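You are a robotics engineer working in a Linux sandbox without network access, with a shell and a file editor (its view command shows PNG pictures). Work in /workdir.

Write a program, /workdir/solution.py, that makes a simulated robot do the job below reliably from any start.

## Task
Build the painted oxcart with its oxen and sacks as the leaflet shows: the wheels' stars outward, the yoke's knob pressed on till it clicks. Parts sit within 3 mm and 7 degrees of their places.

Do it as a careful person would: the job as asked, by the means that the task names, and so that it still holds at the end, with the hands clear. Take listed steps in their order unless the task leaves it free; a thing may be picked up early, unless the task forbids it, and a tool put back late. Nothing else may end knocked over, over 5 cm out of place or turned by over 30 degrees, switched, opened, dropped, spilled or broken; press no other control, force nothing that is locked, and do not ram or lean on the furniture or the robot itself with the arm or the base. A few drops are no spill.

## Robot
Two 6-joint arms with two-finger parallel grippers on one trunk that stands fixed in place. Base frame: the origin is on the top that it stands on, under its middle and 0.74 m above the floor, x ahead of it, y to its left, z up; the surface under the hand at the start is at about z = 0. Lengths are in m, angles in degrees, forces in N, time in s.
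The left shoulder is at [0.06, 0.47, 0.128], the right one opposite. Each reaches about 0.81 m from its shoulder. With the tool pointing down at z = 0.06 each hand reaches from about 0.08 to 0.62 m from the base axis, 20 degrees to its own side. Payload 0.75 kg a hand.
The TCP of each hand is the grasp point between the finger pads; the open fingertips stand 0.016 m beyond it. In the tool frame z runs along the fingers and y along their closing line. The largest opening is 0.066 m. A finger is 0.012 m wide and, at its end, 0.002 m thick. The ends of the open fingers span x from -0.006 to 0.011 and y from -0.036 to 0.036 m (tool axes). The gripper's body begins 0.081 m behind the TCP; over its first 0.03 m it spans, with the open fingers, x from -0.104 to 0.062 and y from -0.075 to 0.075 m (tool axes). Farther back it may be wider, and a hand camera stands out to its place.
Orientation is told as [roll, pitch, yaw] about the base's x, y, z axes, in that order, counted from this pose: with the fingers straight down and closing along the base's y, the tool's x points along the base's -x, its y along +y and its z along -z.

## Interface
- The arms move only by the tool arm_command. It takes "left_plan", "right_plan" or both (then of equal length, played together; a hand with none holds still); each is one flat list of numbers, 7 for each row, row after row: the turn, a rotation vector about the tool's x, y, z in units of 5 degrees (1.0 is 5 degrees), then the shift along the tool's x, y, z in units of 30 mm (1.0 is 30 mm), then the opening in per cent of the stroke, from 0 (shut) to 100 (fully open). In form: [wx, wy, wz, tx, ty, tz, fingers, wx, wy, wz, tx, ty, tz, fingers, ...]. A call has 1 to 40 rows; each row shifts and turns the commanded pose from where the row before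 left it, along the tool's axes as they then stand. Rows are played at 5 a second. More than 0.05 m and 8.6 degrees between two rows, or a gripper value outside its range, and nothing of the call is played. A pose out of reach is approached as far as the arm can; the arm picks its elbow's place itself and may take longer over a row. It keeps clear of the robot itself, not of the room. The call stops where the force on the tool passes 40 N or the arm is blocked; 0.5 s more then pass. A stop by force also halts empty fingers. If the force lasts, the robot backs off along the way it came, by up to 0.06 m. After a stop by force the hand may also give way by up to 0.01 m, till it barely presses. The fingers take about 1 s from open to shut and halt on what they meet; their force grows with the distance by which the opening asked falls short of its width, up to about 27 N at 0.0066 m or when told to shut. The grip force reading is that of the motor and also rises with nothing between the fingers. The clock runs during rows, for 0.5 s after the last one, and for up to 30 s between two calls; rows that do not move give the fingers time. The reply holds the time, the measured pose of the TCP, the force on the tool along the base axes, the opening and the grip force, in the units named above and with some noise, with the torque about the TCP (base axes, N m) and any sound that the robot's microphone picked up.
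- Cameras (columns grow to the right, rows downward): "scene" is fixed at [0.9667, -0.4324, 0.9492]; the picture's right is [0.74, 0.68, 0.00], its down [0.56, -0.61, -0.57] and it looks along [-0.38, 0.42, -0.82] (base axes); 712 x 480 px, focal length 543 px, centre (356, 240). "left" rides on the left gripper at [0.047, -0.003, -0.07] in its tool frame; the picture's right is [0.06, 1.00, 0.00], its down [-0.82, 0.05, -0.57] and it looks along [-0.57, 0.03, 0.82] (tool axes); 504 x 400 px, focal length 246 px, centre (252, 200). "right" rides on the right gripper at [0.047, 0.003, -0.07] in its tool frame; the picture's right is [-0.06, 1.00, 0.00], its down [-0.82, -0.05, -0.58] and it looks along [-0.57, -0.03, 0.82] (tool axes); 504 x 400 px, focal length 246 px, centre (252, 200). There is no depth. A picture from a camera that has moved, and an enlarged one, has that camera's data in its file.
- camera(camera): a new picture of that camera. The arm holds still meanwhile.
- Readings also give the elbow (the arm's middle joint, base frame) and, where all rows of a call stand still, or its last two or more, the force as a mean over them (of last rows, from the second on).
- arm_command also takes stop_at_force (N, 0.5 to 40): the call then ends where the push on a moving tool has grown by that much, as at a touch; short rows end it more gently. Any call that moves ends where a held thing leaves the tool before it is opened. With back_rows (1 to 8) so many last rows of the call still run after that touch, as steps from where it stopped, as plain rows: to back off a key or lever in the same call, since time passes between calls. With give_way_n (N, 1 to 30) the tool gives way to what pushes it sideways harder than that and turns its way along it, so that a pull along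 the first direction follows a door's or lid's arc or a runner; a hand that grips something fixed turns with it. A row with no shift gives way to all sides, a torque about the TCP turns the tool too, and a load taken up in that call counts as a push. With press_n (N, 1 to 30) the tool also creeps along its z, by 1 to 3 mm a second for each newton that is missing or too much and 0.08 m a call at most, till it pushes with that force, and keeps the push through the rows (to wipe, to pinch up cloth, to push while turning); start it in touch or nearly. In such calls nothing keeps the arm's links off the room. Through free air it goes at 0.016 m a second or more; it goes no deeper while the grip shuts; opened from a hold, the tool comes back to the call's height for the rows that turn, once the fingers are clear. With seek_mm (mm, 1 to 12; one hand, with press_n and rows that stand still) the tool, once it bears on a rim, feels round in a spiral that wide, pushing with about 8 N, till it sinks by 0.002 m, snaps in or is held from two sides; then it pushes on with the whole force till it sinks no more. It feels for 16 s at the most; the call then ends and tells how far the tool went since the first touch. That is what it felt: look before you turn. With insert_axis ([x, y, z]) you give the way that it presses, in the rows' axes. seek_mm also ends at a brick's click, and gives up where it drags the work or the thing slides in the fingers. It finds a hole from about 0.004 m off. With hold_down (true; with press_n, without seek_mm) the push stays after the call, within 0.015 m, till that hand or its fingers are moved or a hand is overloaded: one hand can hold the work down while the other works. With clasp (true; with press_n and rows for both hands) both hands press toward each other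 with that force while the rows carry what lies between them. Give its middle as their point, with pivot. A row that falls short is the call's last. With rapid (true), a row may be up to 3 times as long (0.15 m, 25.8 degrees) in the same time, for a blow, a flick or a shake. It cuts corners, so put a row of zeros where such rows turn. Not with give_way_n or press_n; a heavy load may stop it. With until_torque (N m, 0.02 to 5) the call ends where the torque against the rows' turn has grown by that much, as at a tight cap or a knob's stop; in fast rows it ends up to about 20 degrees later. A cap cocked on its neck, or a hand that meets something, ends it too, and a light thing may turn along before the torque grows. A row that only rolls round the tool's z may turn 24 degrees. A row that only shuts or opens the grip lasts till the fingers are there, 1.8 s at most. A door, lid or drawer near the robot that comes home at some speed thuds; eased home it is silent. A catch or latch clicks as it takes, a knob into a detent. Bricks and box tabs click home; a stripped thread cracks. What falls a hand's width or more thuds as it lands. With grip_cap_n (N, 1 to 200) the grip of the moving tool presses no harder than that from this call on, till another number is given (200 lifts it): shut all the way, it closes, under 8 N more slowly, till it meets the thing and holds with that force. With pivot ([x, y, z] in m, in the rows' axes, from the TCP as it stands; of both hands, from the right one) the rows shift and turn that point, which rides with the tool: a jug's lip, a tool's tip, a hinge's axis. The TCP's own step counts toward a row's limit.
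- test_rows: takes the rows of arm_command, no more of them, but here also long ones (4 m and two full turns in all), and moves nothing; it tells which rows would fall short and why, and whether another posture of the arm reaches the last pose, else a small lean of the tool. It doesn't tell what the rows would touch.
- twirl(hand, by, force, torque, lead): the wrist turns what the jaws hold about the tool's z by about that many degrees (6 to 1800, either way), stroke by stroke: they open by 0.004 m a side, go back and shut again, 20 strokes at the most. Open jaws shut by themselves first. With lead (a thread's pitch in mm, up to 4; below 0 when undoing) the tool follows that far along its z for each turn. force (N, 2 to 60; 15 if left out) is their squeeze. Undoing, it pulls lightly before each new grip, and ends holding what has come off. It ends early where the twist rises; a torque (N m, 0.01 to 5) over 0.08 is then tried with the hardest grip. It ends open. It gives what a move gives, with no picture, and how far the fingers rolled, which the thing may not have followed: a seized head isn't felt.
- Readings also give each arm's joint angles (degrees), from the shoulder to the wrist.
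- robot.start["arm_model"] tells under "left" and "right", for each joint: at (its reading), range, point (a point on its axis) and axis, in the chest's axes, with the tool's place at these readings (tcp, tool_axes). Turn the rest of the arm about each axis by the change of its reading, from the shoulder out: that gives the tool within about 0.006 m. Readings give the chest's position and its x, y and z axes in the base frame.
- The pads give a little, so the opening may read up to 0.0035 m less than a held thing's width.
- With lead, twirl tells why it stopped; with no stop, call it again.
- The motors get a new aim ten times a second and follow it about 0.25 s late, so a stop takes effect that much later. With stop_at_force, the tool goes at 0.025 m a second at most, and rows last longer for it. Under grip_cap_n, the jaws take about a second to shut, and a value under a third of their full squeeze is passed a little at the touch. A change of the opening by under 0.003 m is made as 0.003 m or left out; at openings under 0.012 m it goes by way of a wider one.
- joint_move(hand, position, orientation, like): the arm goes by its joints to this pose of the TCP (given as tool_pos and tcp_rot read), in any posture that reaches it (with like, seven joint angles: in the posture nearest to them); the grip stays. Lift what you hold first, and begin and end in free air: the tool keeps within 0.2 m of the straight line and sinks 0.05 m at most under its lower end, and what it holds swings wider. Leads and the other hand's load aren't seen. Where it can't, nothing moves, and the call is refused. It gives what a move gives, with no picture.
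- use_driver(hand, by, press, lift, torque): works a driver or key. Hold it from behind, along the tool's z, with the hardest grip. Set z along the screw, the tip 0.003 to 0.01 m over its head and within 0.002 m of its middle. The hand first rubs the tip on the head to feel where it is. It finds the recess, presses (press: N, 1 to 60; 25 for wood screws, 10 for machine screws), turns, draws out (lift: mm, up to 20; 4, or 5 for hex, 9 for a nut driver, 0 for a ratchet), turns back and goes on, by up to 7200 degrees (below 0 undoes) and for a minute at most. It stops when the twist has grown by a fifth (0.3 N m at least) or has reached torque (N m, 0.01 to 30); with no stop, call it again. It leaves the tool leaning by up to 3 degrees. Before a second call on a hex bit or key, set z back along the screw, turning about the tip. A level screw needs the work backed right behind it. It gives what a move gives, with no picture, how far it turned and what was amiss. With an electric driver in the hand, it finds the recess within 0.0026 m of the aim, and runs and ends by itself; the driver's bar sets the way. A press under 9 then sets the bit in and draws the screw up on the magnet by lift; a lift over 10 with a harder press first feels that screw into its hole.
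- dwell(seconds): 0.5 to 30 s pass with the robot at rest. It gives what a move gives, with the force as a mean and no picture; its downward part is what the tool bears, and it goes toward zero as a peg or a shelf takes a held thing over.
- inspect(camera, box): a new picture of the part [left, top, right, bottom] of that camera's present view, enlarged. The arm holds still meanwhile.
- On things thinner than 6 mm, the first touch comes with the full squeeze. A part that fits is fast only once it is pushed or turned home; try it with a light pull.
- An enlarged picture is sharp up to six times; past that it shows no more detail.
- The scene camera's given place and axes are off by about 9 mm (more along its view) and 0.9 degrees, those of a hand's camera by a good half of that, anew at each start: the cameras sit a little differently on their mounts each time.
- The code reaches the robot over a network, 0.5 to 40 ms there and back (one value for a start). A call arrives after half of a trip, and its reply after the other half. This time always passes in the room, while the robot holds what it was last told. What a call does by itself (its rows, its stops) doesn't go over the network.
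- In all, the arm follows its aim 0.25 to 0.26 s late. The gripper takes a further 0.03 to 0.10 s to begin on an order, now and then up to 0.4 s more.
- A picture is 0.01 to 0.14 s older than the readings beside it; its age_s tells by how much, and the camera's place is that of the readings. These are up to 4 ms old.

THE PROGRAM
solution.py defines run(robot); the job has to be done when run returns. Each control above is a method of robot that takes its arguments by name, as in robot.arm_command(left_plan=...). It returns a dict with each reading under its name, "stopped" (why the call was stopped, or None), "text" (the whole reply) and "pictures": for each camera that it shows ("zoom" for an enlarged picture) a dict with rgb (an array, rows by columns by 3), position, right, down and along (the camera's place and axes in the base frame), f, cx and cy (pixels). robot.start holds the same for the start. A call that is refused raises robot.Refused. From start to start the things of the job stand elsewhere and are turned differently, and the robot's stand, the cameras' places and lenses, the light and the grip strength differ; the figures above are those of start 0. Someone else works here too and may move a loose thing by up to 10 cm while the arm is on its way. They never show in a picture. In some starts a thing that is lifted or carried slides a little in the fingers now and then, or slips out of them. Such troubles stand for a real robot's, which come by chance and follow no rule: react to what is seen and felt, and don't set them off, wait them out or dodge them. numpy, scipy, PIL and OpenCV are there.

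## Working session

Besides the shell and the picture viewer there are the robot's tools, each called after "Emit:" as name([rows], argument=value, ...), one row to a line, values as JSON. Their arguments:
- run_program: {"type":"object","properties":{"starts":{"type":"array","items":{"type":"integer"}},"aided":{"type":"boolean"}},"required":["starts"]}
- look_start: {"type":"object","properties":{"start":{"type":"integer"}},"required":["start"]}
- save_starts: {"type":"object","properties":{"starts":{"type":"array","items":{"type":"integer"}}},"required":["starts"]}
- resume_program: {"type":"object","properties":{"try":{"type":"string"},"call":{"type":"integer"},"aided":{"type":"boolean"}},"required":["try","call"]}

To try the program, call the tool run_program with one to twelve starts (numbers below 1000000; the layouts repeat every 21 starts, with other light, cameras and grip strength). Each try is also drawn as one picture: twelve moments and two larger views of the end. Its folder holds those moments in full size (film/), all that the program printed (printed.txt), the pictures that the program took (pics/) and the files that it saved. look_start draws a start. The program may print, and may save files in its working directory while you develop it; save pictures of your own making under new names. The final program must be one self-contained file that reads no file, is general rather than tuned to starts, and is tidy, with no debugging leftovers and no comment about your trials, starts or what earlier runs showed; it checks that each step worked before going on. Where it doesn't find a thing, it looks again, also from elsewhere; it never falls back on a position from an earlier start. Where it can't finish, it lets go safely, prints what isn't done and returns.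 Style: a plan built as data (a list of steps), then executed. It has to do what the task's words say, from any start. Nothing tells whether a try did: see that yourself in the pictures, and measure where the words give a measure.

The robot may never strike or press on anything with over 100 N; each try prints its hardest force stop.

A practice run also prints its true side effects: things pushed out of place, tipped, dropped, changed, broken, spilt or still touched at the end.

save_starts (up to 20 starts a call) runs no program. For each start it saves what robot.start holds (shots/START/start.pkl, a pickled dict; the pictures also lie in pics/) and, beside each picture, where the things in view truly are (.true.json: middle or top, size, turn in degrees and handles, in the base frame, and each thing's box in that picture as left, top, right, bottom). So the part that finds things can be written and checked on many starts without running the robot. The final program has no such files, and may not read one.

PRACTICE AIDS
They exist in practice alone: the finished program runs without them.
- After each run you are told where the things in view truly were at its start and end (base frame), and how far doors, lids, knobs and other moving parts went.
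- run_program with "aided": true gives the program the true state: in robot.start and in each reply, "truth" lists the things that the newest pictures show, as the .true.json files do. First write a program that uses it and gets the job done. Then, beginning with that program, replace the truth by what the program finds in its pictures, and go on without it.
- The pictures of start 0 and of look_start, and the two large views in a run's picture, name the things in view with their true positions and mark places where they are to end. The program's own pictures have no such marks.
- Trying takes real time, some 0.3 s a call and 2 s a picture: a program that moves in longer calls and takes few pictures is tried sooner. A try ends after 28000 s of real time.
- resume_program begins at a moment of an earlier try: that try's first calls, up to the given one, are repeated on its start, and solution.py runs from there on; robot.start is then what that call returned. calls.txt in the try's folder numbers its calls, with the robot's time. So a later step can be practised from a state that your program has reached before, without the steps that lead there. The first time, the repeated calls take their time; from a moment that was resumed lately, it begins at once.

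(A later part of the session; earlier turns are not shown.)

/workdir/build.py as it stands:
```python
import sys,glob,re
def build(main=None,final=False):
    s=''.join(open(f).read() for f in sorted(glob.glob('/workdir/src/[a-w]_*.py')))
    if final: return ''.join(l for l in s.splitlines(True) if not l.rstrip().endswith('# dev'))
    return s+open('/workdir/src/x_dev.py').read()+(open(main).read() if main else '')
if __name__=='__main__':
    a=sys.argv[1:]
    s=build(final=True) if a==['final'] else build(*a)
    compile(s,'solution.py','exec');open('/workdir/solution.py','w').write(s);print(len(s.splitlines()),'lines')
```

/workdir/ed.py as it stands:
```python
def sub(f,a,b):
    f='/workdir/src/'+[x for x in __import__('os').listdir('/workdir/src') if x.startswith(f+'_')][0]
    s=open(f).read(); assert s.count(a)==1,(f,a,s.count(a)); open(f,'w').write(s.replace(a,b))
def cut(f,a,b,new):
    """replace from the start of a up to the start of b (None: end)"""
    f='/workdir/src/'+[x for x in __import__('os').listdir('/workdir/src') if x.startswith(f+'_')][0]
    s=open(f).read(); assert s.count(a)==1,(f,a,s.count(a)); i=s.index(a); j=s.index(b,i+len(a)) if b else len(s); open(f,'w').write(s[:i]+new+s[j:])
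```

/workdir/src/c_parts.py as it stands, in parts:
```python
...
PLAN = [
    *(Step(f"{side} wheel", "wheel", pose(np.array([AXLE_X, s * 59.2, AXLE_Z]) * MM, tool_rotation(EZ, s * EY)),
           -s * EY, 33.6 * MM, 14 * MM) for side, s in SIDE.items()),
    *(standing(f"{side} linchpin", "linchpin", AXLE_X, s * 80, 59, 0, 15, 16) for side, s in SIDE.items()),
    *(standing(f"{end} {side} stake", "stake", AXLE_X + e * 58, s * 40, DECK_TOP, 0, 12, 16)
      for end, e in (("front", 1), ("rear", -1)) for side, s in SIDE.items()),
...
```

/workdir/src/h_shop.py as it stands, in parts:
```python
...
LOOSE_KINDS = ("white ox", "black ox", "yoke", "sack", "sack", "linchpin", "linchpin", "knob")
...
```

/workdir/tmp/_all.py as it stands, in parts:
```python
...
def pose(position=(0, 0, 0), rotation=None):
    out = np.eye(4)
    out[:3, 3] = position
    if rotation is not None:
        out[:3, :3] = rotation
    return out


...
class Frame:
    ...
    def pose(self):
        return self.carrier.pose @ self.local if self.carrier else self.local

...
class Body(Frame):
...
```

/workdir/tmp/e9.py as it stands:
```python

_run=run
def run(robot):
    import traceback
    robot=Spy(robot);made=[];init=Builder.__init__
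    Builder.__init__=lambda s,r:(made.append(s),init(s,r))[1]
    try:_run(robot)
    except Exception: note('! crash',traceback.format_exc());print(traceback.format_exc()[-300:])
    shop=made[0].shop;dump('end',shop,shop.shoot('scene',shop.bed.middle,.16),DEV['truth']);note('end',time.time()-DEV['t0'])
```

```bash
cd /workdir && python3 build.py tmp/e9.py && rm -rf tmp/src_030 && cp -r src tmp/src_030; df -h . | tail -1; du -sh runs
```

```text
2293 lines
/dev/vda        252G   16G   66G  19% /
13G	runs
```

Emit:
run_program(starts=[1,2,8,9,11,13,14,15,16,17,19,20], aided=true)

```text
start 1: the program ran to its end; ended at 97 s after 63 calls; force stops 0; side effects: none; picture: runs/030_start1/film.png
truly, at the start (base frame, m): oxcart bed middle [0.512, -0.006, 0.056], turned 88.0 degrees; oxcart wheel middle [0.417, -0.414, 0.061], turned -92.0 degrees; linchpin middle [0.434, -0.284, 0.025], turned 4.0 degrees; grooved stake middle [0.523, -0.353, 0.045], turned 89.0 degrees; grooved stake middle [0.524, -0.293, 0.045], turned 89.0 degrees; cart side middle [0.418, -0.341, 0.034], turned 179.0 degrees; cart gate middle [0.38, -0.24, 0.04], turned 89.0 degrees; toy coffee sack middle [0.456, -0.217, 0.044], turned -159.0 degrees; white ox middle [0.597, -0.219, 0.05], turned -57.0 degrees; oxcart wheel middle [0.422, 0.402, 0.061], turned -87.0 degrees; linchpin middle [0.485, 0.446, 0.015], turned -55.0 degrees; grooved stake middle [0.53, 0.342, 0.045], turned 92.0 degrees; grooved stake middle [0.532, 0.282, 0.045], turned 92.0 degrees; cart side middle [0.425, 0.328, 0.034], turned -178.0 degrees; cart gate middle [0.389, 0.227, 0.04], turned 92.0 degrees; toy coffee sack middle [0.476, 0.266, 0.044], turned 65.0 degrees
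truly, at the end (base frame, m): oxcart bed middle [0.512, -0.006, 0.056], turned 88.0 degrees; oxcart wheel middle [0.417, -0.414, 0.061], turned -92.0 degrees; linchpin middle [0.434, -0.284, 0.025], turned 4.0 degrees; grooved stake middle [0.523, -0.353, 0.045], turned 89.0 degrees; grooved stake middle [0.524, -0.293, 0.045], turned 89.0 degrees; cart side middle [0.418, -0.341, 0.034], turned 179.0 degrees; cart gate middle [0.38, -0.24, 0.04], turned 89.0 degrees; toy coffee sack middle [0.456, -0.217, 0.044], turned -159.0 degrees; white ox middle [0.597, -0.219, 0.05], turned -57.0 degrees; oxcart wheel middle [0.422, 0.402, 0.061], turned -87.0 degrees; linchpin middle [0.485, 0.446, 0.015], turned -55.0 degrees; grooved stake middle [0.53, 0.342, 0.045], turned 92.0 degrees; grooved stake middle [0.532, 0.282, 0.045], turned 92.0 degrees; cart side middle [0.425, 0.328, 0.034], turned -178.0 degrees; cart gate middle [0.389, 0.227, 0.04], turned 92.0 degrees; toy coffee sack middle [0.476, 0.266, 0.044], turned 65.0 degrees
^^^^^^
  File "solution.py", line 77, in gap_between
    twist = twist_between(a, b)
  File "solution.py", line 73, in twist_between
    return np.r_[rotvec(b[:3, :3] @ a[:3, :3].T), b[:3, 3] - a[:3, 3]]
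                                    ~^^^^^^^^
TypeError: 'NoneType' object is not subscriptable

start 2: the program ran to its end; ended at 85 s after 64 calls; force stops 0; side effects: none; picture: runs/030_start2/film.png
truly, at the start (base frame, m): oxcart bed middle [0.494, 0.015, 0.056], turned 87.0 degrees; oxcart wheel middle [0.395, -0.409, 0.061], turned -96.0 degrees; linchpin middle [0.546, -0.366, 0.025], turned -16.0 degrees; grooved stake middle [0.506, -0.358, 0.045], turned 83.0 degrees; grooved stake middle [0.513, -0.299, 0.045], turned 83.0 degrees; cart side middle [0.403, -0.336, 0.034], turned 173.0 degrees; cart gate middle [0.375, -0.232, 0.04], turned 83.0 degrees; toy coffee sack middle [0.502, -0.191, 0.044], turned 8.0 degrees; white ox middle [0.646, -0.209, 0.05], turned 176.0 degrees; oxcart wheel middle [0.416, 0.41, 0.061], turned -90.0 degrees; linchpin middle [0.486, 0.154, 0.015], turned 167.0 degrees; grooved stake middle [0.523, 0.35, 0.045], turned 92.0 degrees; grooved stake middle [0.525, 0.29, 0.045], turned 92.0 degrees; cart side middle [0.418, 0.336, 0.034], turned -178.0 degrees; cart gate middle [0.381, 0.235, 0.04], turned 92.0 degrees; toy coffee sack middle [0.655, 0.294, 0.044], turned 142.0 degrees
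truly, at the end (base frame, m): oxcart bed middle [0.494, 0.015, 0.056], turned 87.0 degrees; oxcart wheel middle [0.395, -0.409, 0.061], turned -96.0 degrees; linchpin middle [0.546, -0.366, 0.025], turned -16.0 degrees; grooved stake middle [0.506, -0.358, 0.045], turned 83.0 degrees; grooved stake middle [0.513, -0.299, 0.045], turned 83.0 degrees; cart side middle [0.403, -0.336, 0.034], turned 173.0 degrees; cart gate middle [0.375, -0.232, 0.04], turned 83.0 degrees; toy coffee sack middle [0.502, -0.191, 0.044], turned 8.0 degrees; white ox middle [0.646, -0.209, 0.05], turned 176.0 degrees; oxcart wheel middle [0.416, 0.41, 0.061], turned -90.0 degrees; linchpin middle [0.486, 0.154, 0.015], turned 167.0 degrees; grooved stake middle [0.523, 0.35, 0.045], turned 92.0 degrees; grooved stake middle [0.525, 0.29, 0.045], turned 92.0 degrees; cart side middle [0.418, 0.336, 0.034], turned -178.0 degrees; cart gate middle [0.381, 0.235, 0.04], turned 92.0 degrees; toy coffee sack middle [0.655, 0.294, 0.044], turned 142.0 degrees
^^^^^^
  File "solution.py", line 77, in gap_between
    twist = twist_between(a, b)
  File "solution.py", line 73, in twist_between
    return np.r_[rotvec(b[:3, :3] @ a[:3, :3].T), b[:3, 3] - a[:3, 3]]
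                                    ~^^^^^^^^
TypeError: 'NoneType' object is not subscriptable

start 8: the program ran to its end; ended at 88 s after 62 calls; force stops 0; side effects: none; picture: runs/030_start8/film.png
truly, at the start (base frame, m): oxcart bed middle [0.435, 0.067, 0.056], turned -91.0 degrees; oxcart wheel middle [0.368, -0.356, 0.061], turned -93.0 degrees; grooved stake middle [0.473, -0.292, 0.045], turned 90.0 degrees; grooved stake middle [0.472, -0.232, 0.045], turned 90.0 degrees; cart side middle [0.368, -0.283, 0.034], turned -180.0 degrees; cart gate middle [0.327, -0.183, 0.04], turned 90.0 degrees; toy coffee sack middle [0.408, -0.211, 0.044], turned 103.0 degrees; white ox middle [0.504, -0.117, 0.05], turned 31.0 degrees; oxcart wheel middle [0.364, 0.459, 0.061], turned -87.0 degrees; linchpin middle [0.415, 0.495, 0.015], turned -20.0 degrees; grooved stake middle [0.47, 0.397, 0.045], turned 91.0 degrees; grooved stake middle [0.471, 0.337, 0.045], turned 91.0 degrees; cart side middle [0.365, 0.385, 0.034], turned -179.0 degrees; cart gate middle [0.327, 0.285, 0.04], turned 91.0 degrees; toy coffee sack middle [0.419, 0.215, 0.044], turned -59.0 degrees; black ox middle [0.541, 0.263, 0.05], turned 91.0 degrees
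truly, at the end (base frame, m): oxcart bed middle [0.435, 0.067, 0.056], turned -91.0 degrees; oxcart wheel middle [0.368, -0.356, 0.061], turned -93.0 degrees; linchpin middle [0.456, -0.323, 0.025], turned 123.0 degrees; grooved stake middle [0.473, -0.292, 0.045], turned 90.0 degrees; grooved stake middle [0.472, -0.232, 0.045], turned 90.0 degrees; cart side middle [0.368, -0.283, 0.034], turned -180.0 degrees; cart gate middle [0.327, -0.183, 0.04], turned 90.0 degrees; toy coffee sack middle [0.408, -0.211, 0.044], turned 103.0 degrees; white ox middle [0.504, -0.117, 0.05], turned 31.0 degrees; oxcart wheel middle [0.364, 0.459, 0.061], turned -87.0 degrees; linchpin middle [0.415, 0.495, 0.015], turned -20.0 degrees; grooved stake middle [0.47, 0.397, 0.045], turned 91.0 degrees; grooved stake middle [0.471, 0.337, 0.045], turned 91.0 degrees; cart side middle [0.365, 0.385, 0.034], turned -179.0 degrees; cart gate middle [0.327, 0.285, 0.04], turned 91.0 degrees; toy coffee sack middle [0.419, 0.215, 0.044], turned -59.0 degrees
^^^^^^
  File "solution.py", line 77, in gap_between
    twist = twist_between(a, b)
  File "solution.py", line 73, in twist_between
    return np.r_[rotvec(b[:3, :3] @ a[:3, :3].T), b[:3, 3] - a[:3, 3]]
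                                    ~^^^^^^^^
TypeError: 'NoneType' object is not subscriptable

start 9: the program ran to its end; ended at 89 s after 62 calls; force stops 0; side effects: none; picture: runs/030_start9/film.png
truly, at the start (base frame, m): oxcart bed middle [0.532, -0.032, 0.056], turned 88.0 degrees; oxcart wheel middle [0.437, -0.399, 0.061], turned -95.0 degrees; linchpin middle [0.385, -0.358, 0.025], turned 88.0 degrees; grooved stake middle [0.547, -0.344, 0.045], turned 85.0 degrees; grooved stake middle [0.552, -0.284, 0.045], turned 85.0 degrees; cart side middle [0.443, -0.326, 0.034], turned 175.0 degrees; cart gate middle [0.411, -0.223, 0.04], turned 85.0 degrees; toy coffee sack middle [0.475, -0.246, 0.044], turned 118.0 degrees; white ox middle [0.655, -0.268, 0.05], turned -17.0 degrees; oxcart wheel middle [0.465, 0.409, 0.061], turned -88.0 degrees; linchpin middle [0.636, 0.408, 0.025], turned 84.0 degrees; grooved stake middle [0.57, 0.345, 0.045], turned 90.0 degrees; grooved stake middle [0.57, 0.285, 0.045], turned 90.0 degrees; cart side middle [0.465, 0.335, 0.034], turned -180.0 degrees; cart gate middle [0.425, 0.235, 0.04], turned 90.0 degrees; toy coffee sack middle [0.499, 0.209, 0.044], turned 128.0 degrees
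truly, at the end (base frame, m): oxcart bed middle [0.532, -0.032, 0.056], turned 88.0 degrees; oxcart wheel middle [0.437, -0.399, 0.061], turned -95.0 degrees; linchpin middle [0.385, -0.358, 0.025], turned 88.0 degrees; grooved stake middle [0.547, -0.344, 0.045], turned 85.0 degrees; grooved stake middle [0.552, -0.284, 0.045], turned 85.0 degrees; cart side middle [0.443, -0.326, 0.034], turned 175.0 degrees; cart gate middle [0.411, -0.223, 0.04], turned 85.0 degrees; toy coffee sack middle [0.475, -0.246, 0.044], turned 118.0 degrees; white ox middle [0.655, -0.268, 0.05], turned -17.0 degrees; oxcart wheel middle [0.465, 0.409, 0.061], turned -88.0 degrees; linchpin middle [0.636, 0.408, 0.025], turned 84.0 degrees; grooved stake middle [0.57, 0.345, 0.045], turned 90.0 degrees; grooved stake middle [0.57, 0.285, 0.045], turned 90.0 degrees; cart side middle [0.465, 0.335, 0.034], turned -180.0 degrees; cart gate middle [0.425, 0.235, 0.04], turned 90.0 degrees; toy coffee sack middle [0.499, 0.209, 0.044], turned 128.0 degrees
^^^^^^
  File "solution.py", line 77, in gap_between
    twist = twist_between(a, b)
  File "solution.py", line 73, in twist_between
    return np.r_[rotvec(b[:3, :3] @ a[:3, :3].T), b[:3, 3] - a[:3, 3]]
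                                    ~^^^^^^^^
TypeError: 'NoneType' object is not subscriptable

start 11: the program ran to its end; ended at 91 s after 63 calls; force stops 0; side effects: none; picture: runs/030_start11/film.png
truly, at the start (base frame, m): oxcart bed middle [0.553, 0.109, 0.056], turned 92.0 degrees; oxcart wheel middle [0.465, -0.309, 0.061], turned -90.0 degrees; linchpin middle [0.386, -0.221, 0.015], turned 179.0 degrees; grooved stake middle [0.57, -0.245, 0.045], turned 90.0 degrees; grooved stake middle [0.57, -0.185, 0.045], turned 90.0 degrees; cart side middle [0.465, -0.235, 0.034], turned -180.0 degrees; cart gate middle [0.425, -0.135, 0.04], turned 90.0 degrees; toy coffee sack middle [0.566, -0.07, 0.044], turned 127.0 degrees; white ox middle [0.689, -0.103, 0.05], turned 178.0 degrees; oxcart wheel middle [0.473, 0.488, 0.061], turned -86.0 degrees; linchpin middle [0.468, 0.317, 0.025], turned -99.0 degrees; grooved stake middle [0.581, 0.43, 0.045], turned 93.0 degrees; grooved stake middle [0.584, 0.37, 0.045], turned 93.0 degrees; cart side middle [0.477, 0.415, 0.034], turned -177.0 degrees; cart gate middle [0.442, 0.313, 0.04], turned 93.0 degrees; toy coffee sack middle [0.494, 0.25, 0.044], turned -89.0 degrees
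truly, at the end (base frame, m): oxcart bed middle [0.553, 0.109, 0.056], turned 92.0 degrees; oxcart wheel middle [0.465, -0.309, 0.061], turned -90.0 degrees; linchpin middle [0.386, -0.221, 0.015], turned 179.0 degrees; grooved stake middle [0.57, -0.245, 0.045], turned 90.0 degrees; grooved stake middle [0.57, -0.185, 0.045], turned 90.0 degrees; cart side middle [0.465, -0.235, 0.034], turned -180.0 degrees; cart gate middle [0.425, -0.135, 0.04], turned 90.0 degrees; toy coffee sack middle [0.566, -0.07, 0.044], turned 127.0 degrees; white ox middle [0.689, -0.103, 0.05], turned 178.0 degrees; oxcart wheel middle [0.473, 0.488, 0.061], turned -86.0 degrees; linchpin middle [0.468, 0.317, 0.025], turned -99.0 degrees; grooved stake middle [0.581, 0.43, 0.045], turned 93.0 degrees; grooved stake middle [0.584, 0.37, 0.045], turned 93.0 degrees; cart side middle [0.477, 0.415, 0.034], turned -177.0 degrees; cart gate middle [0.442, 0.313, 0.04], turned 93.0 degrees; toy coffee sack middle [0.494, 0.25, 0.044], turned -89.0 degrees
^^^^^^
  File "solution.py", line 77, in gap_between
    twist = twist_between(a, b)
  File "solution.py", line 73, in twist_between
    return np.r_[rotvec(b[:3, :3] @ a[:3, :3].T), b[:3, 3] - a[:3, 3]]
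                                    ~^^^^^^^^
TypeError: 'NoneType' object is not subscriptable

start 13: the program ran to its end; ended at 90 s after 63 calls; force stops 0; side effects: none; picture: runs/030_start13/film.png
truly, at the start (base frame, m): oxcart bed middle [0.525, 0.039, 0.056], turned -108.0 degrees; oxcart wheel middle [0.465, -0.359, 0.061], turned -91.0 degrees; linchpin middle [0.617, -0.285, 0.025], turned -136.0 degrees; grooved stake middle [0.57, -0.295, 0.045], turned 90.0 degrees; grooved stake middle [0.57, -0.235, 0.045], turned 90.0 degrees; cart side middle [0.465, -0.285, 0.034], turned -180.0 degrees; cart gate middle [0.425, -0.185, 0.04], turned 90.0 degrees; toy coffee sack middle [0.484, -0.217, 0.044], turned -137.0 degrees; white ox middle [0.662, -0.189, 0.05], turned -87.0 degrees; oxcart wheel middle [0.465, 0.459, 0.061], turned -92.0 degrees; linchpin middle [0.481, 0.207, 0.015], turned 156.0 degrees; grooved stake middle [0.57, 0.395, 0.045], turned 90.0 degrees; grooved stake middle [0.57, 0.335, 0.045], turned 90.0 degrees; cart side middle [0.465, 0.385, 0.034], turned 180.0 degrees; cart gate middle [0.425, 0.285, 0.04], turned 90.0 degrees; toy coffee sack middle [0.64, 0.44, 0.044], turned -69.0 degrees
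truly, at the end (base frame, m): oxcart bed middle [0.525, 0.039, 0.056], turned -108.0 degrees; oxcart wheel middle [0.465, -0.359, 0.061], turned -91.0 degrees; linchpin middle [0.617, -0.285, 0.025], turned -136.0 degrees; grooved stake middle [0.57, -0.295, 0.045], turned 90.0 degrees; grooved stake middle [0.57, -0.235, 0.045], turned 90.0 degrees; cart side middle [0.465, -0.285, 0.034], turned -180.0 degrees; cart gate middle [0.425, -0.185, 0.04], turned 90.0 degrees; toy coffee sack middle [0.484, -0.217, 0.044], turned -137.0 degrees; white ox middle [0.662, -0.189, 0.05], turned -87.0 degrees; oxcart wheel middle [0.465, 0.459, 0.061], turned -92.0 degrees; linchpin middle [0.481, 0.207, 0.015], turned 156.0 degrees; grooved stake middle [0.57, 0.395, 0.045], turned 90.0 degrees; grooved stake middle [0.57, 0.335, 0.045], turned 90.0 degrees; cart side middle [0.465, 0.385, 0.034], turned 180.0 degrees; cart gate middle [0.425, 0.285, 0.04], turned 90.0 degrees; toy coffee sack middle [0.64, 0.44, 0.044], turned -69.0 degrees
^^^^^^
  File "solution.py", line 77, in gap_between
    twist = twist_between(a, b)
  File "solution.py", line 73, in twist_between
    return np.r_[rotvec(b[:3, :3] @ a[:3, :3].T), b[:3, 3] - a[:3, 3]]
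                                    ~^^^^^^^^
TypeError: 'NoneType' object is not subscriptable

start 14: the program ran to its end; ended at 105 s after 64 calls; force stops 0; side effects: none; picture: runs/030_start14/film.png
truly, at the start (base frame, m): oxcart bed middle [0.471, -0.019, 0.056], turned -79.0 degrees; oxcart wheel middle [0.402, -0.409, 0.061], turned -93.0 degrees; linchpin middle [0.558, -0.393, 0.025], turned -52.0 degrees; grooved stake middle [0.508, -0.347, 0.045], turned 89.0 degrees; grooved stake middle [0.508, -0.287, 0.045], turned 89.0 degrees; cart side middle [0.403, -0.335, 0.034], turned 179.0 degrees; cart gate middle [0.364, -0.235, 0.04], turned 89.0 degrees; toy coffee sack middle [0.439, -0.231, 0.044], turned 89.0 degrees; white ox middle [0.55, -0.198, 0.05], turned -82.0 degrees; oxcart wheel middle [0.412, 0.414, 0.061], turned -88.0 degrees; linchpin middle [0.402, 0.259, 0.025], turned -109.0 degrees; grooved stake middle [0.518, 0.352, 0.045], turned 91.0 degrees; grooved stake middle [0.518, 0.292, 0.045], turned 91.0 degrees; cart side middle [0.413, 0.341, 0.034], turned -179.0 degrees; cart gate middle [0.374, 0.24, 0.04], turned 91.0 degrees; toy coffee sack middle [0.478, 0.243, 0.044], turned 84.0 degrees
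truly, at the end (base frame, m): oxcart bed middle [0.471, -0.019, 0.056], turned -79.0 degrees; oxcart wheel middle [0.402, -0.409, 0.061], turned -93.0 degrees; linchpin middle [0.558, -0.393, 0.025], turned -52.0 degrees; grooved stake middle [0.508, -0.347, 0.045], turned 89.0 degrees; grooved stake middle [0.508, -0.287, 0.045], turned 89.0 degrees; cart side middle [0.403, -0.335, 0.034], turned 179.0 degrees; cart gate middle [0.364, -0.235, 0.04], turned 89.0 degrees; toy coffee sack middle [0.439, -0.231, 0.044], turned 89.0 degrees; white ox middle [0.55, -0.198, 0.05], turned -82.0 degrees; oxcart wheel middle [0.412, 0.414, 0.061], turned -88.0 degrees; linchpin middle [0.402, 0.259, 0.025], turned -109.0 degrees; grooved stake middle [0.518, 0.352, 0.045], turned 91.0 degrees; grooved stake middle [0.518, 0.292, 0.045], turned 91.0 degrees; cart side middle [0.413, 0.341, 0.034], turned -179.0 degrees; cart gate middle [0.374, 0.24, 0.04], turned 91.0 degrees; toy coffee sack middle [0.478, 0.243, 0.044], turned 84.0 degrees
^^^^^^
  File "solution.py", line 77, in gap_between
    twist = twist_between(a, b)
  File "solution.py", line 73, in twist_between
    return np.r_[rotvec(b[:3, :3] @ a[:3, :3].T), b[:3, 3] - a[:3, 3]]
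                                    ~^^^^^^^^
TypeError: 'NoneType' object is not subscriptable

start 15: the program ran to its end; ended at 80 s after 62 calls; force stops 0; side effects: none; picture: runs/030_start15/film.png
truly, at the start (base frame, m): oxcart bed middle [0.494, 0.006, 0.056], turned 83.0 degrees; oxcart wheel middle [0.389, -0.397, 0.061], turned -98.0 degrees; grooved stake middle [0.502, -0.348, 0.045], turned 83.0 degrees; grooved stake middle [0.509, -0.288, 0.045], turned 83.0 degrees; cart side middle [0.399, -0.324, 0.034], turned 173.0 degrees; cart gate middle [0.372, -0.22, 0.04], turned 83.0 degrees; toy coffee sack middle [0.465, -0.213, 0.044], turned 92.0 degrees; white ox middle [0.628, -0.19, 0.05], turned 39.0 degrees; oxcart wheel middle [0.443, 0.398, 0.061], turned -90.0 degrees; grooved stake middle [0.548, 0.334, 0.045], turned 90.0 degrees; grooved stake middle [0.548, 0.274, 0.045], turned 90.0 degrees; cart side middle [0.443, 0.324, 0.034], turned 180.0 degrees; cart gate middle [0.403, 0.224, 0.04], turned 90.0 degrees; toy coffee sack middle [0.575, 0.21, 0.044], turned -14.0 degrees; black ox middle [0.641, 0.349, 0.05], turned 89.0 degrees; ox yoke middle [0.586, -0.416, 0.019], turned 124.0 degrees
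truly, at the end (base frame, m): oxcart bed middle [0.494, 0.006, 0.056], turned 83.0 degrees; oxcart wheel middle [0.389, -0.397, 0.061], turned -98.0 degrees; grooved stake middle [0.502, -0.348, 0.045], turned 83.0 degrees; grooved stake middle [0.509, -0.288, 0.045], turned 83.0 degrees; cart side middle [0.399, -0.324, 0.034], turned 173.0 degrees; cart gate middle [0.372, -0.22, 0.04], turned 83.0 degrees; toy coffee sack middle [0.465, -0.213, 0.044], turned 92.0 degrees; white ox middle [0.628, -0.19, 0.05], turned 39.0 degrees; oxcart wheel middle [0.443, 0.398, 0.061], turned -90.0 degrees; grooved stake middle [0.548, 0.334, 0.045], turned 90.0 degrees; grooved stake middle [0.548, 0.274, 0.045], turned 90.0 degrees; cart side middle [0.443, 0.324, 0.034], turned 180.0 degrees; cart gate middle [0.403, 0.224, 0.04], turned 90.0 degrees; toy coffee sack middle [0.575, 0.21, 0.044], turned -14.0 degrees; black ox middle [0.641, 0.349, 0.05], turned 89.0 degrees; ox yoke middle [0.586, -0.416, 0.019], turned 124.0 degrees
^^^^^^
  File "solution.py", line 77, in gap_between
    twist = twist_between(a, b)
  File "solution.py", line 73, in twist_between
    return np.r_[rotvec(b[:3, :3] @ a[:3, :3].T), b[:3, 3] - a[:3, 3]]
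                                    ~^^^^^^^^
TypeError: 'NoneType' object is not subscriptable

start 16: the program ran to its end; ended at 84 s after 63 calls; force stops 0; side effects: none; picture: runs/030_start16/film.png
truly, at the start (base frame, m): oxcart bed middle [0.547, -0.018, 0.056], turned 90.0 degrees; oxcart wheel middle [0.472, -0.418, 0.061], turned -83.0 degrees; linchpin middle [0.472, -0.284, 0.025], turned -23.0 degrees; grooved stake middle [0.566, -0.34, 0.045], turned 98.0 degrees; grooved stake middle [0.558, -0.281, 0.045], turned 98.0 degrees; cart side middle [0.461, -0.346, 0.034], turned -172.0 degrees; cart gate middle [0.407, -0.252, 0.04], turned 98.0 degrees; toy coffee sack middle [0.506, -0.23, 0.044], turned 12.0 degrees; white ox middle [0.604, -0.191, 0.05], turned -99.0 degrees; oxcart wheel middle [0.479, 0.388, 0.061], turned -86.0 degrees; linchpin middle [0.496, 0.246, 0.025], turned -88.0 degrees; grooved stake middle [0.587, 0.329, 0.045], turned 92.0 degrees; grooved stake middle [0.589, 0.269, 0.045], turned 92.0 degrees; cart side middle [0.482, 0.315, 0.034], turned -178.0 degrees; cart gate middle [0.446, 0.213, 0.04], turned 92.0 degrees; toy coffee sack middle [0.544, 0.165, 0.044], turned 146.0 degrees
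truly, at the end (base frame, m): oxcart bed middle [0.547, -0.018, 0.056], turned 90.0 degrees; oxcart wheel middle [0.472, -0.418, 0.061], turned -83.0 degrees; linchpin middle [0.472, -0.284, 0.025], turned -23.0 degrees; grooved stake middle [0.566, -0.34, 0.045], turned 98.0 degrees; grooved stake middle [0.558, -0.281, 0.045], turned 98.0 degrees; cart side middle [0.461, -0.346, 0.034], turned -172.0 degrees; cart gate middle [0.407, -0.252, 0.04], turned 98.0 degrees; toy coffee sack middle [0.506, -0.23, 0.044], turned 12.0 degrees; white ox middle [0.604, -0.191, 0.05], turned -99.0 degrees; oxcart wheel middle [0.479, 0.388, 0.061], turned -86.0 degrees; linchpin middle [0.496, 0.246, 0.025], turned -88.0 degrees; grooved stake middle [0.587, 0.329, 0.045], turned 92.0 degrees; grooved stake middle [0.589, 0.269, 0.045], turned 92.0 degrees; cart side middle [0.482, 0.315, 0.034], turned -178.0 degrees; cart gate middle [0.446, 0.213, 0.04], turned 92.0 degrees; toy coffee sack middle [0.544, 0.165, 0.044], turned 146.0 degrees
^^^^^^
  File "solution.py", line 77, in gap_between
    twist = twist_between(a, b)
  File "solution.py", line 73, in twist_between
    return np.r_[rotvec(b[:3, :3] @ a[:3, :3].T), b[:3, 3] - a[:3, 3]]
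                                    ~^^^^^^^^
TypeError: 'NoneType' object is not subscriptable

start 17: the program ran to its end; ended at 93 s after 62 calls; force stops 0; side effects: none; picture: runs/030_start17/film.png
truly, at the start (base frame, m): oxcart bed middle [0.503, 0.015, 0.056], turned 93.0 degrees; oxcart wheel middle [0.415, -0.409, 0.061], turned -92.0 degrees; linchpin middle [0.328, -0.315, 0.015], turned 62.0 degrees; grooved stake middle [0.52, -0.345, 0.045], turned 90.0 degrees; grooved stake middle [0.52, -0.285, 0.045], turned 90.0 degrees; cart side middle [0.415, -0.335, 0.034], turned -180.0 degrees; cart gate middle [0.375, -0.235, 0.04], turned 90.0 degrees; toy coffee sack middle [0.431, -0.271, 0.044], turned -161.0 degrees; white ox middle [0.613, -0.242, 0.05], turned 134.0 degrees; oxcart wheel middle [0.422, 0.415, 0.061], turned -90.0 degrees; linchpin middle [0.518, 0.38, 0.025], turned 91.0 degrees; grooved stake middle [0.526, 0.349, 0.045], turned 89.0 degrees; grooved stake middle [0.524, 0.289, 0.045], turned 89.0 degrees; cart side middle [0.42, 0.342, 0.034], turned 179.0 degrees; cart gate middle [0.378, 0.243, 0.04], turned 89.0 degrees; toy coffee sack middle [0.467, 0.175, 0.044], turned -109.0 degrees
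truly, at the end (base frame, m): oxcart bed middle [0.503, 0.015, 0.056], turned 93.0 degrees; oxcart wheel middle [0.415, -0.409, 0.061], turned -92.0 degrees; linchpin middle [0.328, -0.315, 0.015], turned 62.0 degrees; grooved stake middle [0.52, -0.345, 0.045], turned 90.0 degrees; grooved stake middle [0.52, -0.285, 0.045], turned 90.0 degrees; cart side middle [0.415, -0.335, 0.034], turned -180.0 degrees; cart gate middle [0.375, -0.235, 0.04], turned 90.0 degrees; toy coffee sack middle [0.431, -0.271, 0.044], turned -161.0 degrees; white ox middle [0.613, -0.242, 0.05], turned 134.0 degrees; oxcart wheel middle [0.422, 0.415, 0.061], turned -90.0 degrees; linchpin middle [0.518, 0.38, 0.025], turned 91.0 degrees; grooved stake middle [0.526, 0.349, 0.045], turned 89.0 degrees; grooved stake middle [0.524, 0.289, 0.045], turned 89.0 degrees; cart side middle [0.42, 0.342, 0.034], turned 179.0 degrees; cart gate middle [0.378, 0.243, 0.04], turned 89.0 degrees; toy coffee sack middle [0.467, 0.175, 0.044], turned -109.0 degrees
^^^^^^
  File "solution.py", line 77, in gap_between
    twist = twist_between(a, b)
  File "solution.py", line 73, in twist_between
    return np.r_[rotvec(b[:3, :3] @ a[:3, :3].T), b[:3, 3] - a[:3, 3]]
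                                    ~^^^^^^^^
TypeError: 'NoneType' object is not subscriptable

start 19: the program ran to its end; ended at 93 s after 64 calls; force stops 0; side effects: none; picture: runs/030_start19/film.png
truly, at the start (base frame, m): oxcart bed middle [0.543, 0.062, 0.056], turned 84.0 degrees; oxcart wheel middle [0.461, -0.357, 0.061], turned -89.0 degrees; linchpin middle [0.566, -0.356, 0.027], turned 89.0 degrees; grooved stake middle [0.568, -0.296, 0.045], turned 89.0 degrees; grooved stake middle [0.569, -0.236, 0.045], turned 89.0 degrees; cart side middle [0.463, -0.284, 0.034], turned 179.0 degrees; cart gate middle [0.425, -0.183, 0.04], turned 89.0 degrees; toy coffee sack middle [0.583, -0.152, 0.044], turned -101.0 degrees; white ox middle [0.693, -0.129, 0.05], turned -10.0 degrees; oxcart wheel middle [0.458, 0.465, 0.061], turned -90.0 degrees; linchpin middle [0.529, 0.474, 0.025], turned 1.0 degrees; grooved stake middle [0.564, 0.403, 0.045], turned 91.0 degrees; grooved stake middle [0.565, 0.343, 0.045], turned 91.0 degrees; cart side middle [0.459, 0.391, 0.034], turned -179.0 degrees; cart gate middle [0.42, 0.291, 0.04], turned 91.0 degrees; toy coffee sack middle [0.649, 0.486, 0.044], turned 96.0 degrees
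truly, at the end (base frame, m): oxcart bed middle [0.543, 0.062, 0.056], turned 84.0 degrees; oxcart wheel middle [0.461, -0.357, 0.061], turned -89.0 degrees; linchpin middle [0.566, -0.356, 0.027], turned 89.0 degrees; grooved stake middle [0.568, -0.296, 0.045], turned 89.0 degrees; grooved stake middle [0.569, -0.236, 0.045], turned 89.0 degrees; cart side middle [0.463, -0.284, 0.034], turned 179.0 degrees; cart gate middle [0.425, -0.183, 0.04], turned 89.0 degrees; toy coffee sack middle [0.583, -0.152, 0.044], turned -101.0 degrees; white ox middle [0.693, -0.129, 0.05], turned -10.0 degrees; oxcart wheel middle [0.458, 0.465, 0.061], turned -90.0 degrees; linchpin middle [0.529, 0.474, 0.025], turned 1.0 degrees; grooved stake middle [0.564, 0.403, 0.045], turned 91.0 degrees; grooved stake middle [0.565, 0.343, 0.045], turned 91.0 degrees; cart side middle [0.459, 0.391, 0.034], turned -179.0 degrees; cart gate middle [0.42, 0.291, 0.04], turned 91.0 degrees; toy coffee sack middle [0.649, 0.486, 0.044], turned 96.0 degrees
^^^^^^
  File "solution.py", line 77, in gap_between
    twist = twist_between(a, b)
  File "solution.py", line 73, in twist_between
    return np.r_[rotvec(b[:3, :3] @ a[:3, :3].T), b[:3, 3] - a[:3, 3]]
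                                    ~^^^^^^^^
TypeError: 'NoneType' object is not subscriptable

start 20: the program ran to its end; ended at 88 s after 62 calls; force stops 0; side effects: none; picture: runs/030_start20/film.png
truly, at the start (base frame, m): oxcart bed middle [0.538, 0.01, 0.056], turned 92.0 degrees; oxcart wheel middle [0.465, -0.408, 0.061], turned -90.0 degrees; linchpin middle [0.377, -0.336, 0.015], turned 85.0 degrees; grooved stake middle [0.57, -0.345, 0.045], turned 90.0 degrees; grooved stake middle [0.57, -0.285, 0.045], turned 90.0 degrees; cart side middle [0.465, -0.335, 0.034], turned -180.0 degrees; cart gate middle [0.425, -0.235, 0.04], turned 90.0 degrees; toy coffee sack middle [0.53, -0.232, 0.044], turned -172.0 degrees; white ox middle [0.663, -0.213, 0.05], turned -49.0 degrees; oxcart wheel middle [0.474, 0.399, 0.061], turned -88.0 degrees; linchpin middle [0.523, 0.176, 0.025], turned 20.0 degrees; grooved stake middle [0.581, 0.34, 0.045], turned 92.0 degrees; grooved stake middle [0.583, 0.28, 0.045], turned 92.0 degrees; cart side middle [0.477, 0.326, 0.034], turned -178.0 degrees; cart gate middle [0.44, 0.225, 0.04], turned 92.0 degrees; toy coffee sack middle [0.498, 0.243, 0.044], turned 41.0 degrees
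truly, at the end (base frame, m): oxcart bed middle [0.538, 0.01, 0.056], turned 92.0 degrees; oxcart wheel middle [0.465, -0.408, 0.061], turned -90.0 degrees; linchpin middle [0.377, -0.336, 0.015], turned 85.0 degrees; grooved stake middle [0.57, -0.345, 0.045], turned 90.0 degrees; grooved stake middle [0.57, -0.285, 0.045], turned 90.0 degrees; cart side middle [0.465, -0.335, 0.034], turned -180.0 degrees; cart gate middle [0.425, -0.235, 0.04], turned 90.0 degrees; toy coffee sack middle [0.53, -0.232, 0.044], turned -172.0 degrees; white ox middle [0.663, -0.213, 0.05], turned -49.0 degrees; oxcart wheel middle [0.474, 0.399, 0.061], turned -88.0 degrees; linchpin middle [0.523, 0.176, 0.025], turned 20.0 degrees; grooved stake middle [0.581, 0.34, 0.045], turned 92.0 degrees; grooved stake middle [0.583, 0.28, 0.045], turned 92.0 degrees; cart side middle [0.477, 0.326, 0.034], turned -178.0 degrees; cart gate middle [0.44, 0.225, 0.04], turned 92.0 degrees; toy coffee sack middle [0.498, 0.243, 0.044], turned 41.0 degrees
^^^^^^
  File "solution.py", line 77, in gap_between
    twist = twist_between(a, b)
  File "solution.py", line 73, in twist_between
    return np.r_[rotvec(b[:3, :3] @ a[:3, :3].T), b[:3, 3] - a[:3, 3]]
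                                    ~^^^^^^^^
TypeError: 'NoneType' object is not subscriptable
```

```bash
cd /workdir; grep -A22 crash runs/030_start1/out.txt | grep -v '\^\^' | cut -c1-170; cat src/h_shop.py
```

```text
[62 96] ! crash Traceback (most recent call last):
  File "solution.py", line 2291, in run
    try:_run(robot)
  File "solution.py", line 2213, in run
    if builder.keep_at("looking round", builder.shop.prepare):
  File "solution.py", line 2192, in keep_at
    if not action(*arguments):
  File "solution.py", line 1527, in prepare
    self.search()
  File "solution.py", line 1355, in search
    if part in self.lost and part.kind == step.kind and gap_between(last, seat)[0] < step.depth + 0.012:
  File "solution.py", line 77, in gap_between
    twist = twist_between(a, b)
  File "solution.py", line 73, in twist_between
    return np.r_[rotvec(b[:3, :3] @ a[:3, :3].T), b[:3, 3] - a[:3, 3]]
TypeError: 'NoneType' object is not subscriptable



# ---------------------------------------------------------------- what stands where

ON_TABLE = spread(0.01, 0.01, 10, 30, 30, 0.01)
FREE = spread(4, 4, 6, 5, 5, 2)
SNUG = ("linchpin", "stake", "side", "gate", "yoke")
LOOSE_KINDS = ("white ox", "black ox", "yoke", "sack", "sack", "linchpin", "linchpin", "knob")


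class Workshop:
    """The arms, the cameras and a model of the things on the table, kept true by looking."""

    def __init__(self, robot):
        self.robot, shots = robot, robot.start["pictures"]
        self.arms = {hand: Arm(robot, hand) for hand in SIDE}
        self.scene = Frame(camera_pose(shots["scene"]))
        self.views = {hand: Picture(shots[hand], arm.eye) for hand, arm in self.arms.items()}
        self.views["scene"] = Picture(shots["scene"], self.scene)
        self.bed, self.leaflet, self.floors, self.things, self.lost = Body("bed"), Body("leaflet"), [], [], []
        self.false_finds = []

    def around(self, *without):
        return [body for body in self.things if body not in without]

    def in_sight(self, *without):
        return self.around(*without) + [body for arm in self.arms.values() for body in arm.bodies]

    def loose_parts(self):
        return [body for body in self.things if KINDS[body.kind].holds and body.carrier is None]

    def other(self, arm):
        return self.arms[OTHER[arm.hand]]

    def shoot(self, camera, centre=None, radius=None):
        """A new picture: the whole view, or enlarged round a point."""
        view = self.views[camera]
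        if centre is None:
            return Picture(self.robot.camera(camera=camera)["pictures"][camera], view.eye)
        pixel, depth = view.project(centre)
        half = view.size / 2 * np.clip(2 * radius * view.f / max(depth, 0.02) / view.size[1], 1 / 6, 0.9)
        pixel = np.clip(pixel, half + 0.01, view.size - half - 0.01)
        reply = self.robot.inspect(camera=camera, box=np.r_[pixel - half, pixel + half].tolist())
        return Picture(reply["pictures"]["zoom"], view.eye)

    # -- getting about

    def go(self, arm, q, gain):
        arm.follow(route(arm, q, self.around(arm.held) + self.other(arm).bodies), gain)

    def travel(self, arm, tool):
        if not self.other(arm).held:
            self.park(self.other(arm))
        self.go(arm, arm.path_through([tool])[0], 0.3)

    def park(self, *arms):
        for arm in arms:
            rest = np.array([15 * SIDE[arm.hand], -25, 5, 0, 105, 0]) * DEG
            if norm(arm.q - rest) > 10 * DEG:
                self.go(arm, rest, 0)

    # -- finding

    def spot(self, body, camera, whole, spots=None):
        """Look closely where the body may be; returns how sure the best find is, and its pose."""
        others, best = self.in_sight(body), (0.0, None)
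        for place in spots or likely_spots(whole, body, others, 5):
            pictures = [self.shoot(name, place, 1.6 * body.shape.radius) for name in dict.fromkeys((camera, "scene"))]
            quality, found = identify(pictures, body, place, others, self.floors)
            quality *= (0.6 if camera == "scene" else 0.8) ** sum(
                kind == body.kind and norm(place - middle) < 0.015 + body.shape.radius / 2 for kind, middle in self.false_finds)
            best = max(best, (quality, found), key=lambda find: find[0])
            if best[0] > 0.55:
                break
        note("spot", body.kind, camera, round(best[0], 2))  # dev
        return best

    def find_fixture(self, body, whole, near):
        spots = [spot for spot in likely_spots(whole, body, self.in_sight(body), 4) if norm(spot - near) < 0.25]
        quality, place = self.spot(body, "scene", whole, [near, *spots])
        if quality < 0.1:
            raise Trouble(f"the {body.kind} isn't to be seen")
        body.pose = flat_pose(*place[:2, 3], 0, yaw_of(place))
        self.things = self.around(body) + [body]
        fit([(whole, body)], {body: ON_TABLE}, self.in_sight(), (20, 12, 8, 5))
        body.home = body.pose
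        return body

    def survey(self):
        """Find the bed, the trays and all parts, and set the scene camera right by them."""
        self.things, self.floors, self.lost, whole = [], [], [], self.shoot("scene")
        camera = {self.scene: spread(0.7, 0.7, 0.7, 10, 10, 10)}
        centre = self.find_fixture(self.bed, whole, np.r_[TABLE.mean(0), 0.05]).pose[:3, 3]
        fit([(whole, self.bed)], {self.bed: ON_TABLE, **camera}, self.in_sight(), (15, 10, 6, 4))
        full = [self.find_fixture(Body(f"full {hand} tray"), whole, centre + [0, 0.3 * side, 0.05]) for hand, side in SIDE.items()]
        fit(self.sights([whole], self.things), {**dict.fromkeys(self.things, ON_TABLE), **camera}, self.in_sight(), (15, 10, 6, 4))
        trays = [Body(hand + " tray", tray.pose) for hand, tray in zip(SIDE, full)]
        racked = [Body(kind, place, tray) for side, tray in zip(SIDE.values(), trays) for kind, place in racked_parts(-side)]
        self.floors, self.things = [self.bed, *trays], [self.bed, *trays, *racked]
        floors = dict.fromkeys(self.floors, ON_TABLE)
        sights = self.sights([self.shoot("scene", body.middle, 0.8 * body.shape.radius) for body in self.floors], self.things)
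        fit(sights, {**floors, **camera}, self.in_sight(), (12, 8, 5, 3, 2, 1))
        for part in racked:
            part.ride_on(None)
        self.find_fixture(self.leaflet, whole, centre + [-0.33, 0, 0.135])

    def regain(self, part, place):
        part.pose = place
        self.lost.remove(part)
        self.things.append(part)

    def seek_lost(self, camera):
        whole, found = self.shoot(camera), []
        for part in list(self.lost):
            quality, place = self.spot(part, camera, whole)
            if quality > (0.22 if camera == "scene" else 0.33):
                self.regain(part, place)
                found.append(part)
        for part in sorted(found, key=lambda part: part.middle[1]):
            self.confirm(part)

    def confirm(self, part, *guesses):
        """Check a find from a second side; it may turn out to lie otherwise, or not to be there."""
        for arm in sorted(self.arms.values(), key=lambda arm: norm(arm.shoulder - part.middle)):
            if not arm.held and self.view(arm, part.middle, 0.17 + part.shape.radius):
                break
        else:
            return
        self.look(arm)
        pictures, tries = [self.shoot(camera, part.middle, 1.6 * part.shape.radius) for camera in (arm.hand, "scene")], []
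        for place in (part.pose, *guesses, identify(pictures, part, part.middle, self.in_sight(part), self.floors)[1]):
            if place is not None:
                part.pose = place
                result = fit(self.sights(pictures, [part]), {part: FREE}, self.in_sight(), (6, 4, 2.5, 1.5))
                tries.append((result.merit(part), result.share([part], arm.eye), part.pose))
        note("confirmed", part.kind, np.array([t[:2] for t in tries]).ravel())  # dev
        part.pose = max(tries, key=lambda t: t[0])[2]
        if max(t[1] for t in tries) < (0.5 if part.kind in ("linchpin", "knob") else 0.22):
            self.lose(part)

    def search(self):
        """Look for the lost parts in the seats they were at, from above, and with the hands' cameras all over the table."""
        self.follow_floors()
        for part, step in itertools.product(list(self.lost), PLAN):
            last, seat = part.pose, self.bed.pose @ step.place
            if part in self.lost and part.kind == step.kind and gap_between(last, seat)[0] < step.depth + 0.012:
                self.regain(part, seat)
                self.confirm(part, last)
        if self.lost:
            self.park(*self.arms.values())
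            self.seek_lost("scene")
        for (x, y), arm in itertools.product(((0.45, 0.36), (0.48, 0.14), (0.6, 0.34), (0.45, 0.52), (0.34, 0.12)), self.arms.values()):
            if self.lost and not arm.held and self.view(arm, np.array([x, y * SIDE[arm.hand], 0.02]), 0.3):
                self.look(arm)
                self.seek_lost(arm.hand)

    def lose(self, part):
        note("! lost", part.kind)  # dev
        for arm in self.arms.values():
            arm.held = None if arm.held is part else arm.held
        part.ride_on(None)
        self.things.remove(part)
        self.lost.append(part)
        self.false_finds.append((part.kind, part.middle))

    def missing(self, part, picture):
        """Whether a picture that should show the part doesn't."""
        trial = Body(part.kind, part.pose)
        agreeing, expected = fit([(picture, trial)], {trial: FREE}, self.in_sight(part), (4, 2)).count([trial])
        return agreeing < (0.3 * expected - 3 if part.carrier is None else 0.2 * expected - 6)

    def follow_floors(self):
        """Find the bed and the trays anew; returns a picture of each."""
        pictures = [self.overview(floor) for floor in self.floors]
        for floor, picture in zip(self.floors, pictures):
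            if not self.track(floor, picture):
                self.park(*self.arms.values())
                self.track(self.find_fixture(floor, self.shoot("scene"), floor.middle), self.overview(floor))
        return pictures

    def review(self):
        """Check that everything still stands where it is thought to, and look for what doesn't."""
        pictures, count = self.follow_floors(), len(self.lost)
        for part in [body for body in self.things if KINDS[body.kind].holds and body.carrier in (None, self.bed)]:
            showing = [picture for picture in pictures if picture.shows(picture.project(part.middle)[0], 20)]
            if all(self.missing(part, picture) for picture in showing):
                if self.missing(part, self.shoot("scene", part.middle, 1.3 * part.shape.radius)):
                    self.lose(part)
        if len(self.lost) > count:
            self.search()

    # -- measuring

    @staticmethod
    def sights(pictures, bodies):
        return [(picture, body) for picture in pictures for body in bodies if picture.may_show(body)]

    def mount_camera(self, arm):
        """Measure how the hand's camera sits by the fingers' outlines."""
        sights = []
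        for opening in (0.014, 0.036, STROKE):
            arm.grip(opening)
            picture = self.shoot(arm.hand)
            sights += [(picture, Body(finger.kind, finger.local, arm.tool)) for finger in arm.fingers]
        given, tries = arm.eye.local, []
        for ahead in (0, -10 * MM, 10 * MM):
            arm.eye.local = given @ pose(ahead * EZ)
            result = fit(sights, {arm.eye: spread(0.4, 0.4, 0.4, 8, 8, 8)}, [], (8, 6, 4, 3, 2, 1, 0.6))
            tries.append((result.share([finger for _, finger in sights]), arm.eye.local))
        arm.eye.local = max(tries, key=lambda t: t[0])[1]
        note("mount", arm.hand, max(t[0] for t in tries), arm.eye.local[:3, 3] / MM)  # dev

    def overview(self, floor):
        return self.shoot("scene", floor.middle, 0.75 * floor.shape.radius)

    def track(self, floor, picture):
        """Follow the bed or a tray if it has slid a little; returns whether it was seen."""
        believed, tries = floor.pose, []
        for reaches in ((3, 2, 1), (12, 8, 5, 3, 2, 1), (28, 20, 12, 8, 5, 3, 2, 1)):
            floor.pose = believed
            tries.append((fit([(picture, floor)], {floor: ON_TABLE}, self.in_sight(), reaches).share([floor]), floor.pose))
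            if tries[-1][0] > 0.7:
                break
        share, floor.pose = max(tries, key=lambda t: t[0])
        if len(tries) > 1: note("track", floor.kind, np.array([t[0] for t in tries]), twist_between(believed, floor.pose)[2:5] / TWIST_UNITS[2:5])  # dev
        return share > 0.42

    def look(self, arm, part=None, doubt=FREE):
        """Measure the tool, the bed and a part together, from the hand's camera and the scene camera."""
        floor = min(self.floors, key=lambda body: norm(body.middle - carry(arm.eye.pose, 0.1 * EZ)))
        pictures = [self.overview(floor), self.shoot(arm.hand)]
        if part:
            cameras = ("scene", arm.hand) if part.shape.radius < 0.04 else ("scene",)
            pictures += [self.shoot(camera, part.middle, part.shape.radius + 0.012) for camera in cameras]
        if not self.track(floor, pictures[0]):
            raise Trouble(f"the {floor.kind} has been moved")
        loose = {arm.tool: arm.expect(), **dict.fromkeys(self.floors, spread(0.01, 0.01, 0.3, 1, 1, 0.01))}
        marks = [body for body in self.around(part) if body in self.floors or body.carrier is self.bed and body.kind in SNUG]
        if np.trace(loose[arm.tool][:3, :3]) > (2.5 * DEG) ** 2:
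            self.get_bearings(arm, pictures[1], loose[arm.tool])
        reach = max(4, 2.5 * np.sqrt(np.diag(loose[arm.tool]) @ [0.02, 0.02, 0.02, 1, 1, 1]) / MM)
        sights = self.sights(pictures, marks) + self.sights(pictures[::2], arm.fingers)
        if part:
            sights, loose[part], before = sights + self.sights(pictures, [part]), doubt, part.local
        result = fit(sights, loose, self.in_sight(), [r for r in (14, 9, 6, 4, 2.5, 1.5, 0.8) if r <= reach])
        if part:
            slipped = part is arm.held and np.dot(mismatch(part.kind, before, part.local), (1, 0.02)) > 1.5 * MM
            if slipped or min(result.credit(part, eye) for eye in (arm.eye, self.scene)) < 0.7:
                self.catch_up(arm, part, pictures, Frame(before, part.carrier).pose)
                result = fit(sights, loose, self.in_sight(), (1.5, 0.8))
            part.local = nearest_twin(part.kind, part.local, before)
        show(self, arm, pictures, marks, [part] if part else [], result)  # dev
        if result.share(marks + [part], arm.eye) > 0.3:
            arm.learn(result.covariance[arm.tool])
        arm.tool.pose = arm.tool_at(arm.q)
        return result

    def catch_up(self, arm, part, pictures, before):
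        """Choose between a part that has stayed, one that was followed, and one that has turned or slid farther."""
        pivot = arm.tool.pose @ pose(PINCH) if part is arm.held else pose(part.middle, rot(EX * np.pi / 2))
        changes = [pose(rotation=rot(EY * angle * DEG)) for angle in (0, 12, -12, 26, -26, 45, -45, 70, -70, 180)]
        changes += [pose(8 * MM * s * axis) for s in BOTH for axis in (EX, EZ)]
        tries = []
        for part.pose in [before, part.pose] + [pivot @ change @ inv(pivot) @ before for change in changes]:
            reaches = (7, 4, 2.5, 1.5) if len(tries) > 1 else (1.5, 1.5)
            result = fit(self.sights(pictures, [part]), {part: spread(6, 6, 6, 5, 5, 5)}, self.in_sight(), reaches)
            head_start = (0.15 * result.count([part])[0] + 10 - min(result.merit(part), 0)) * max(1 - len(tries) / 2, 0)
            tries.append((result.merit(part) + head_start, part.pose))
        note("catch up", np.array([t[0] for t in tries]).round())  # dev
        part.pose = max(tries, key=lambda t: t[0])[1]

    def get_bearings(self, arm, picture, doubt):
        """Bring a tool that may be degrees off roughly in line with its camera's picture."""
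        believed, axes, tries = arm.tool.pose, arm.eye.pose[:3, :2], []
        marks = [body for body in self.things if body.kind != "leaflet"]
        for turn in itertools.product((0, -4, 4), repeat=2):
            arm.tool.pose = nudged(believed, np.r_[axes @ turn * DEG, 0, 0, 0])
            result = fit(self.sights([picture], marks), {arm.tool: doubt}, self.in_sight(), (20, 14, 9, 6, 3))
            tries.append((result.share(marks), arm.tool.pose))
            if tries[-1][0] > 0.55:
                break
        note("bearings", np.array([t[0] for t in tries]))  # dev
        arm.tool.pose = max(tries, key=lambda t: t[0])[1]

    def view(self, arm, point, distance=0.2, choice=0):
        """Carry the hand's camera to where it sees the point; choice 0 is the easiest place and 1 the hardest."""
        tools = viewpoints(arm, point, distance, self.things)
        if len(tools):
            arm.opening = STROKE
            self.travel(arm, tools[int(choice * (len(tools) - 1))])
        return len(tools) > 0

    def calibrate(self, arm):
        """Learn the arm's errors from looks at its tray and at the bed."""
        tray = next(body for body in self.floors if body.kind.startswith(arm.hand))
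        deck = carry(self.bed.pose, np.array([AXLE_X, 0, DECK_TOP]) * MM)
        racks = carry(tray.pose, [0.05, -0.03 * SIDE[arm.hand], 0.06])
        stops = ((racks, 0.24, 0), (deck, 0.2, 0), (racks, 0.2, 0.3), (deck, 0.16, 0.3), (deck, 0.16, 0.6))
        for number, (point, distance, choice) in enumerate(stops):
            seen = self.view(arm, point, distance, choice)
            if number == 0:
                self.mount_camera(arm)
            if seen:
                try:
                    self.look(arm)
                except Trouble:
                    self.review()

    def prepare(self):
        for arm in self.arms.values():
            arm.glide(shifted(arm.tool.pose, EZ * max(0.0, 0.31 - arm.tool.pose[2, 3])), 0.03, 0)
            self.park(arm)
        self.survey()
        for arm in self.arms.values():
            self.calibrate(arm)
        self.review()
        self.lost += [Body(kind) for kind in LOOSE_KINDS]
        self.search()
```

```bash
cd /workdir && python3 - <<'E'
from ed import *
sub('h','self.lost += [Body(kind) for kind in LOOSE_KINDS]','self.lost += [Body(kind, pose()) for kind in LOOSE_KINDS]')
E
cat > tmp/e10.py <<'E'
del PLAN[3:]
E
cat tmp/e9.py >> tmp/e10.py; python3 build.py tmp/e10.py; rm -rf runs/030_*
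```

```text
2294 lines
```

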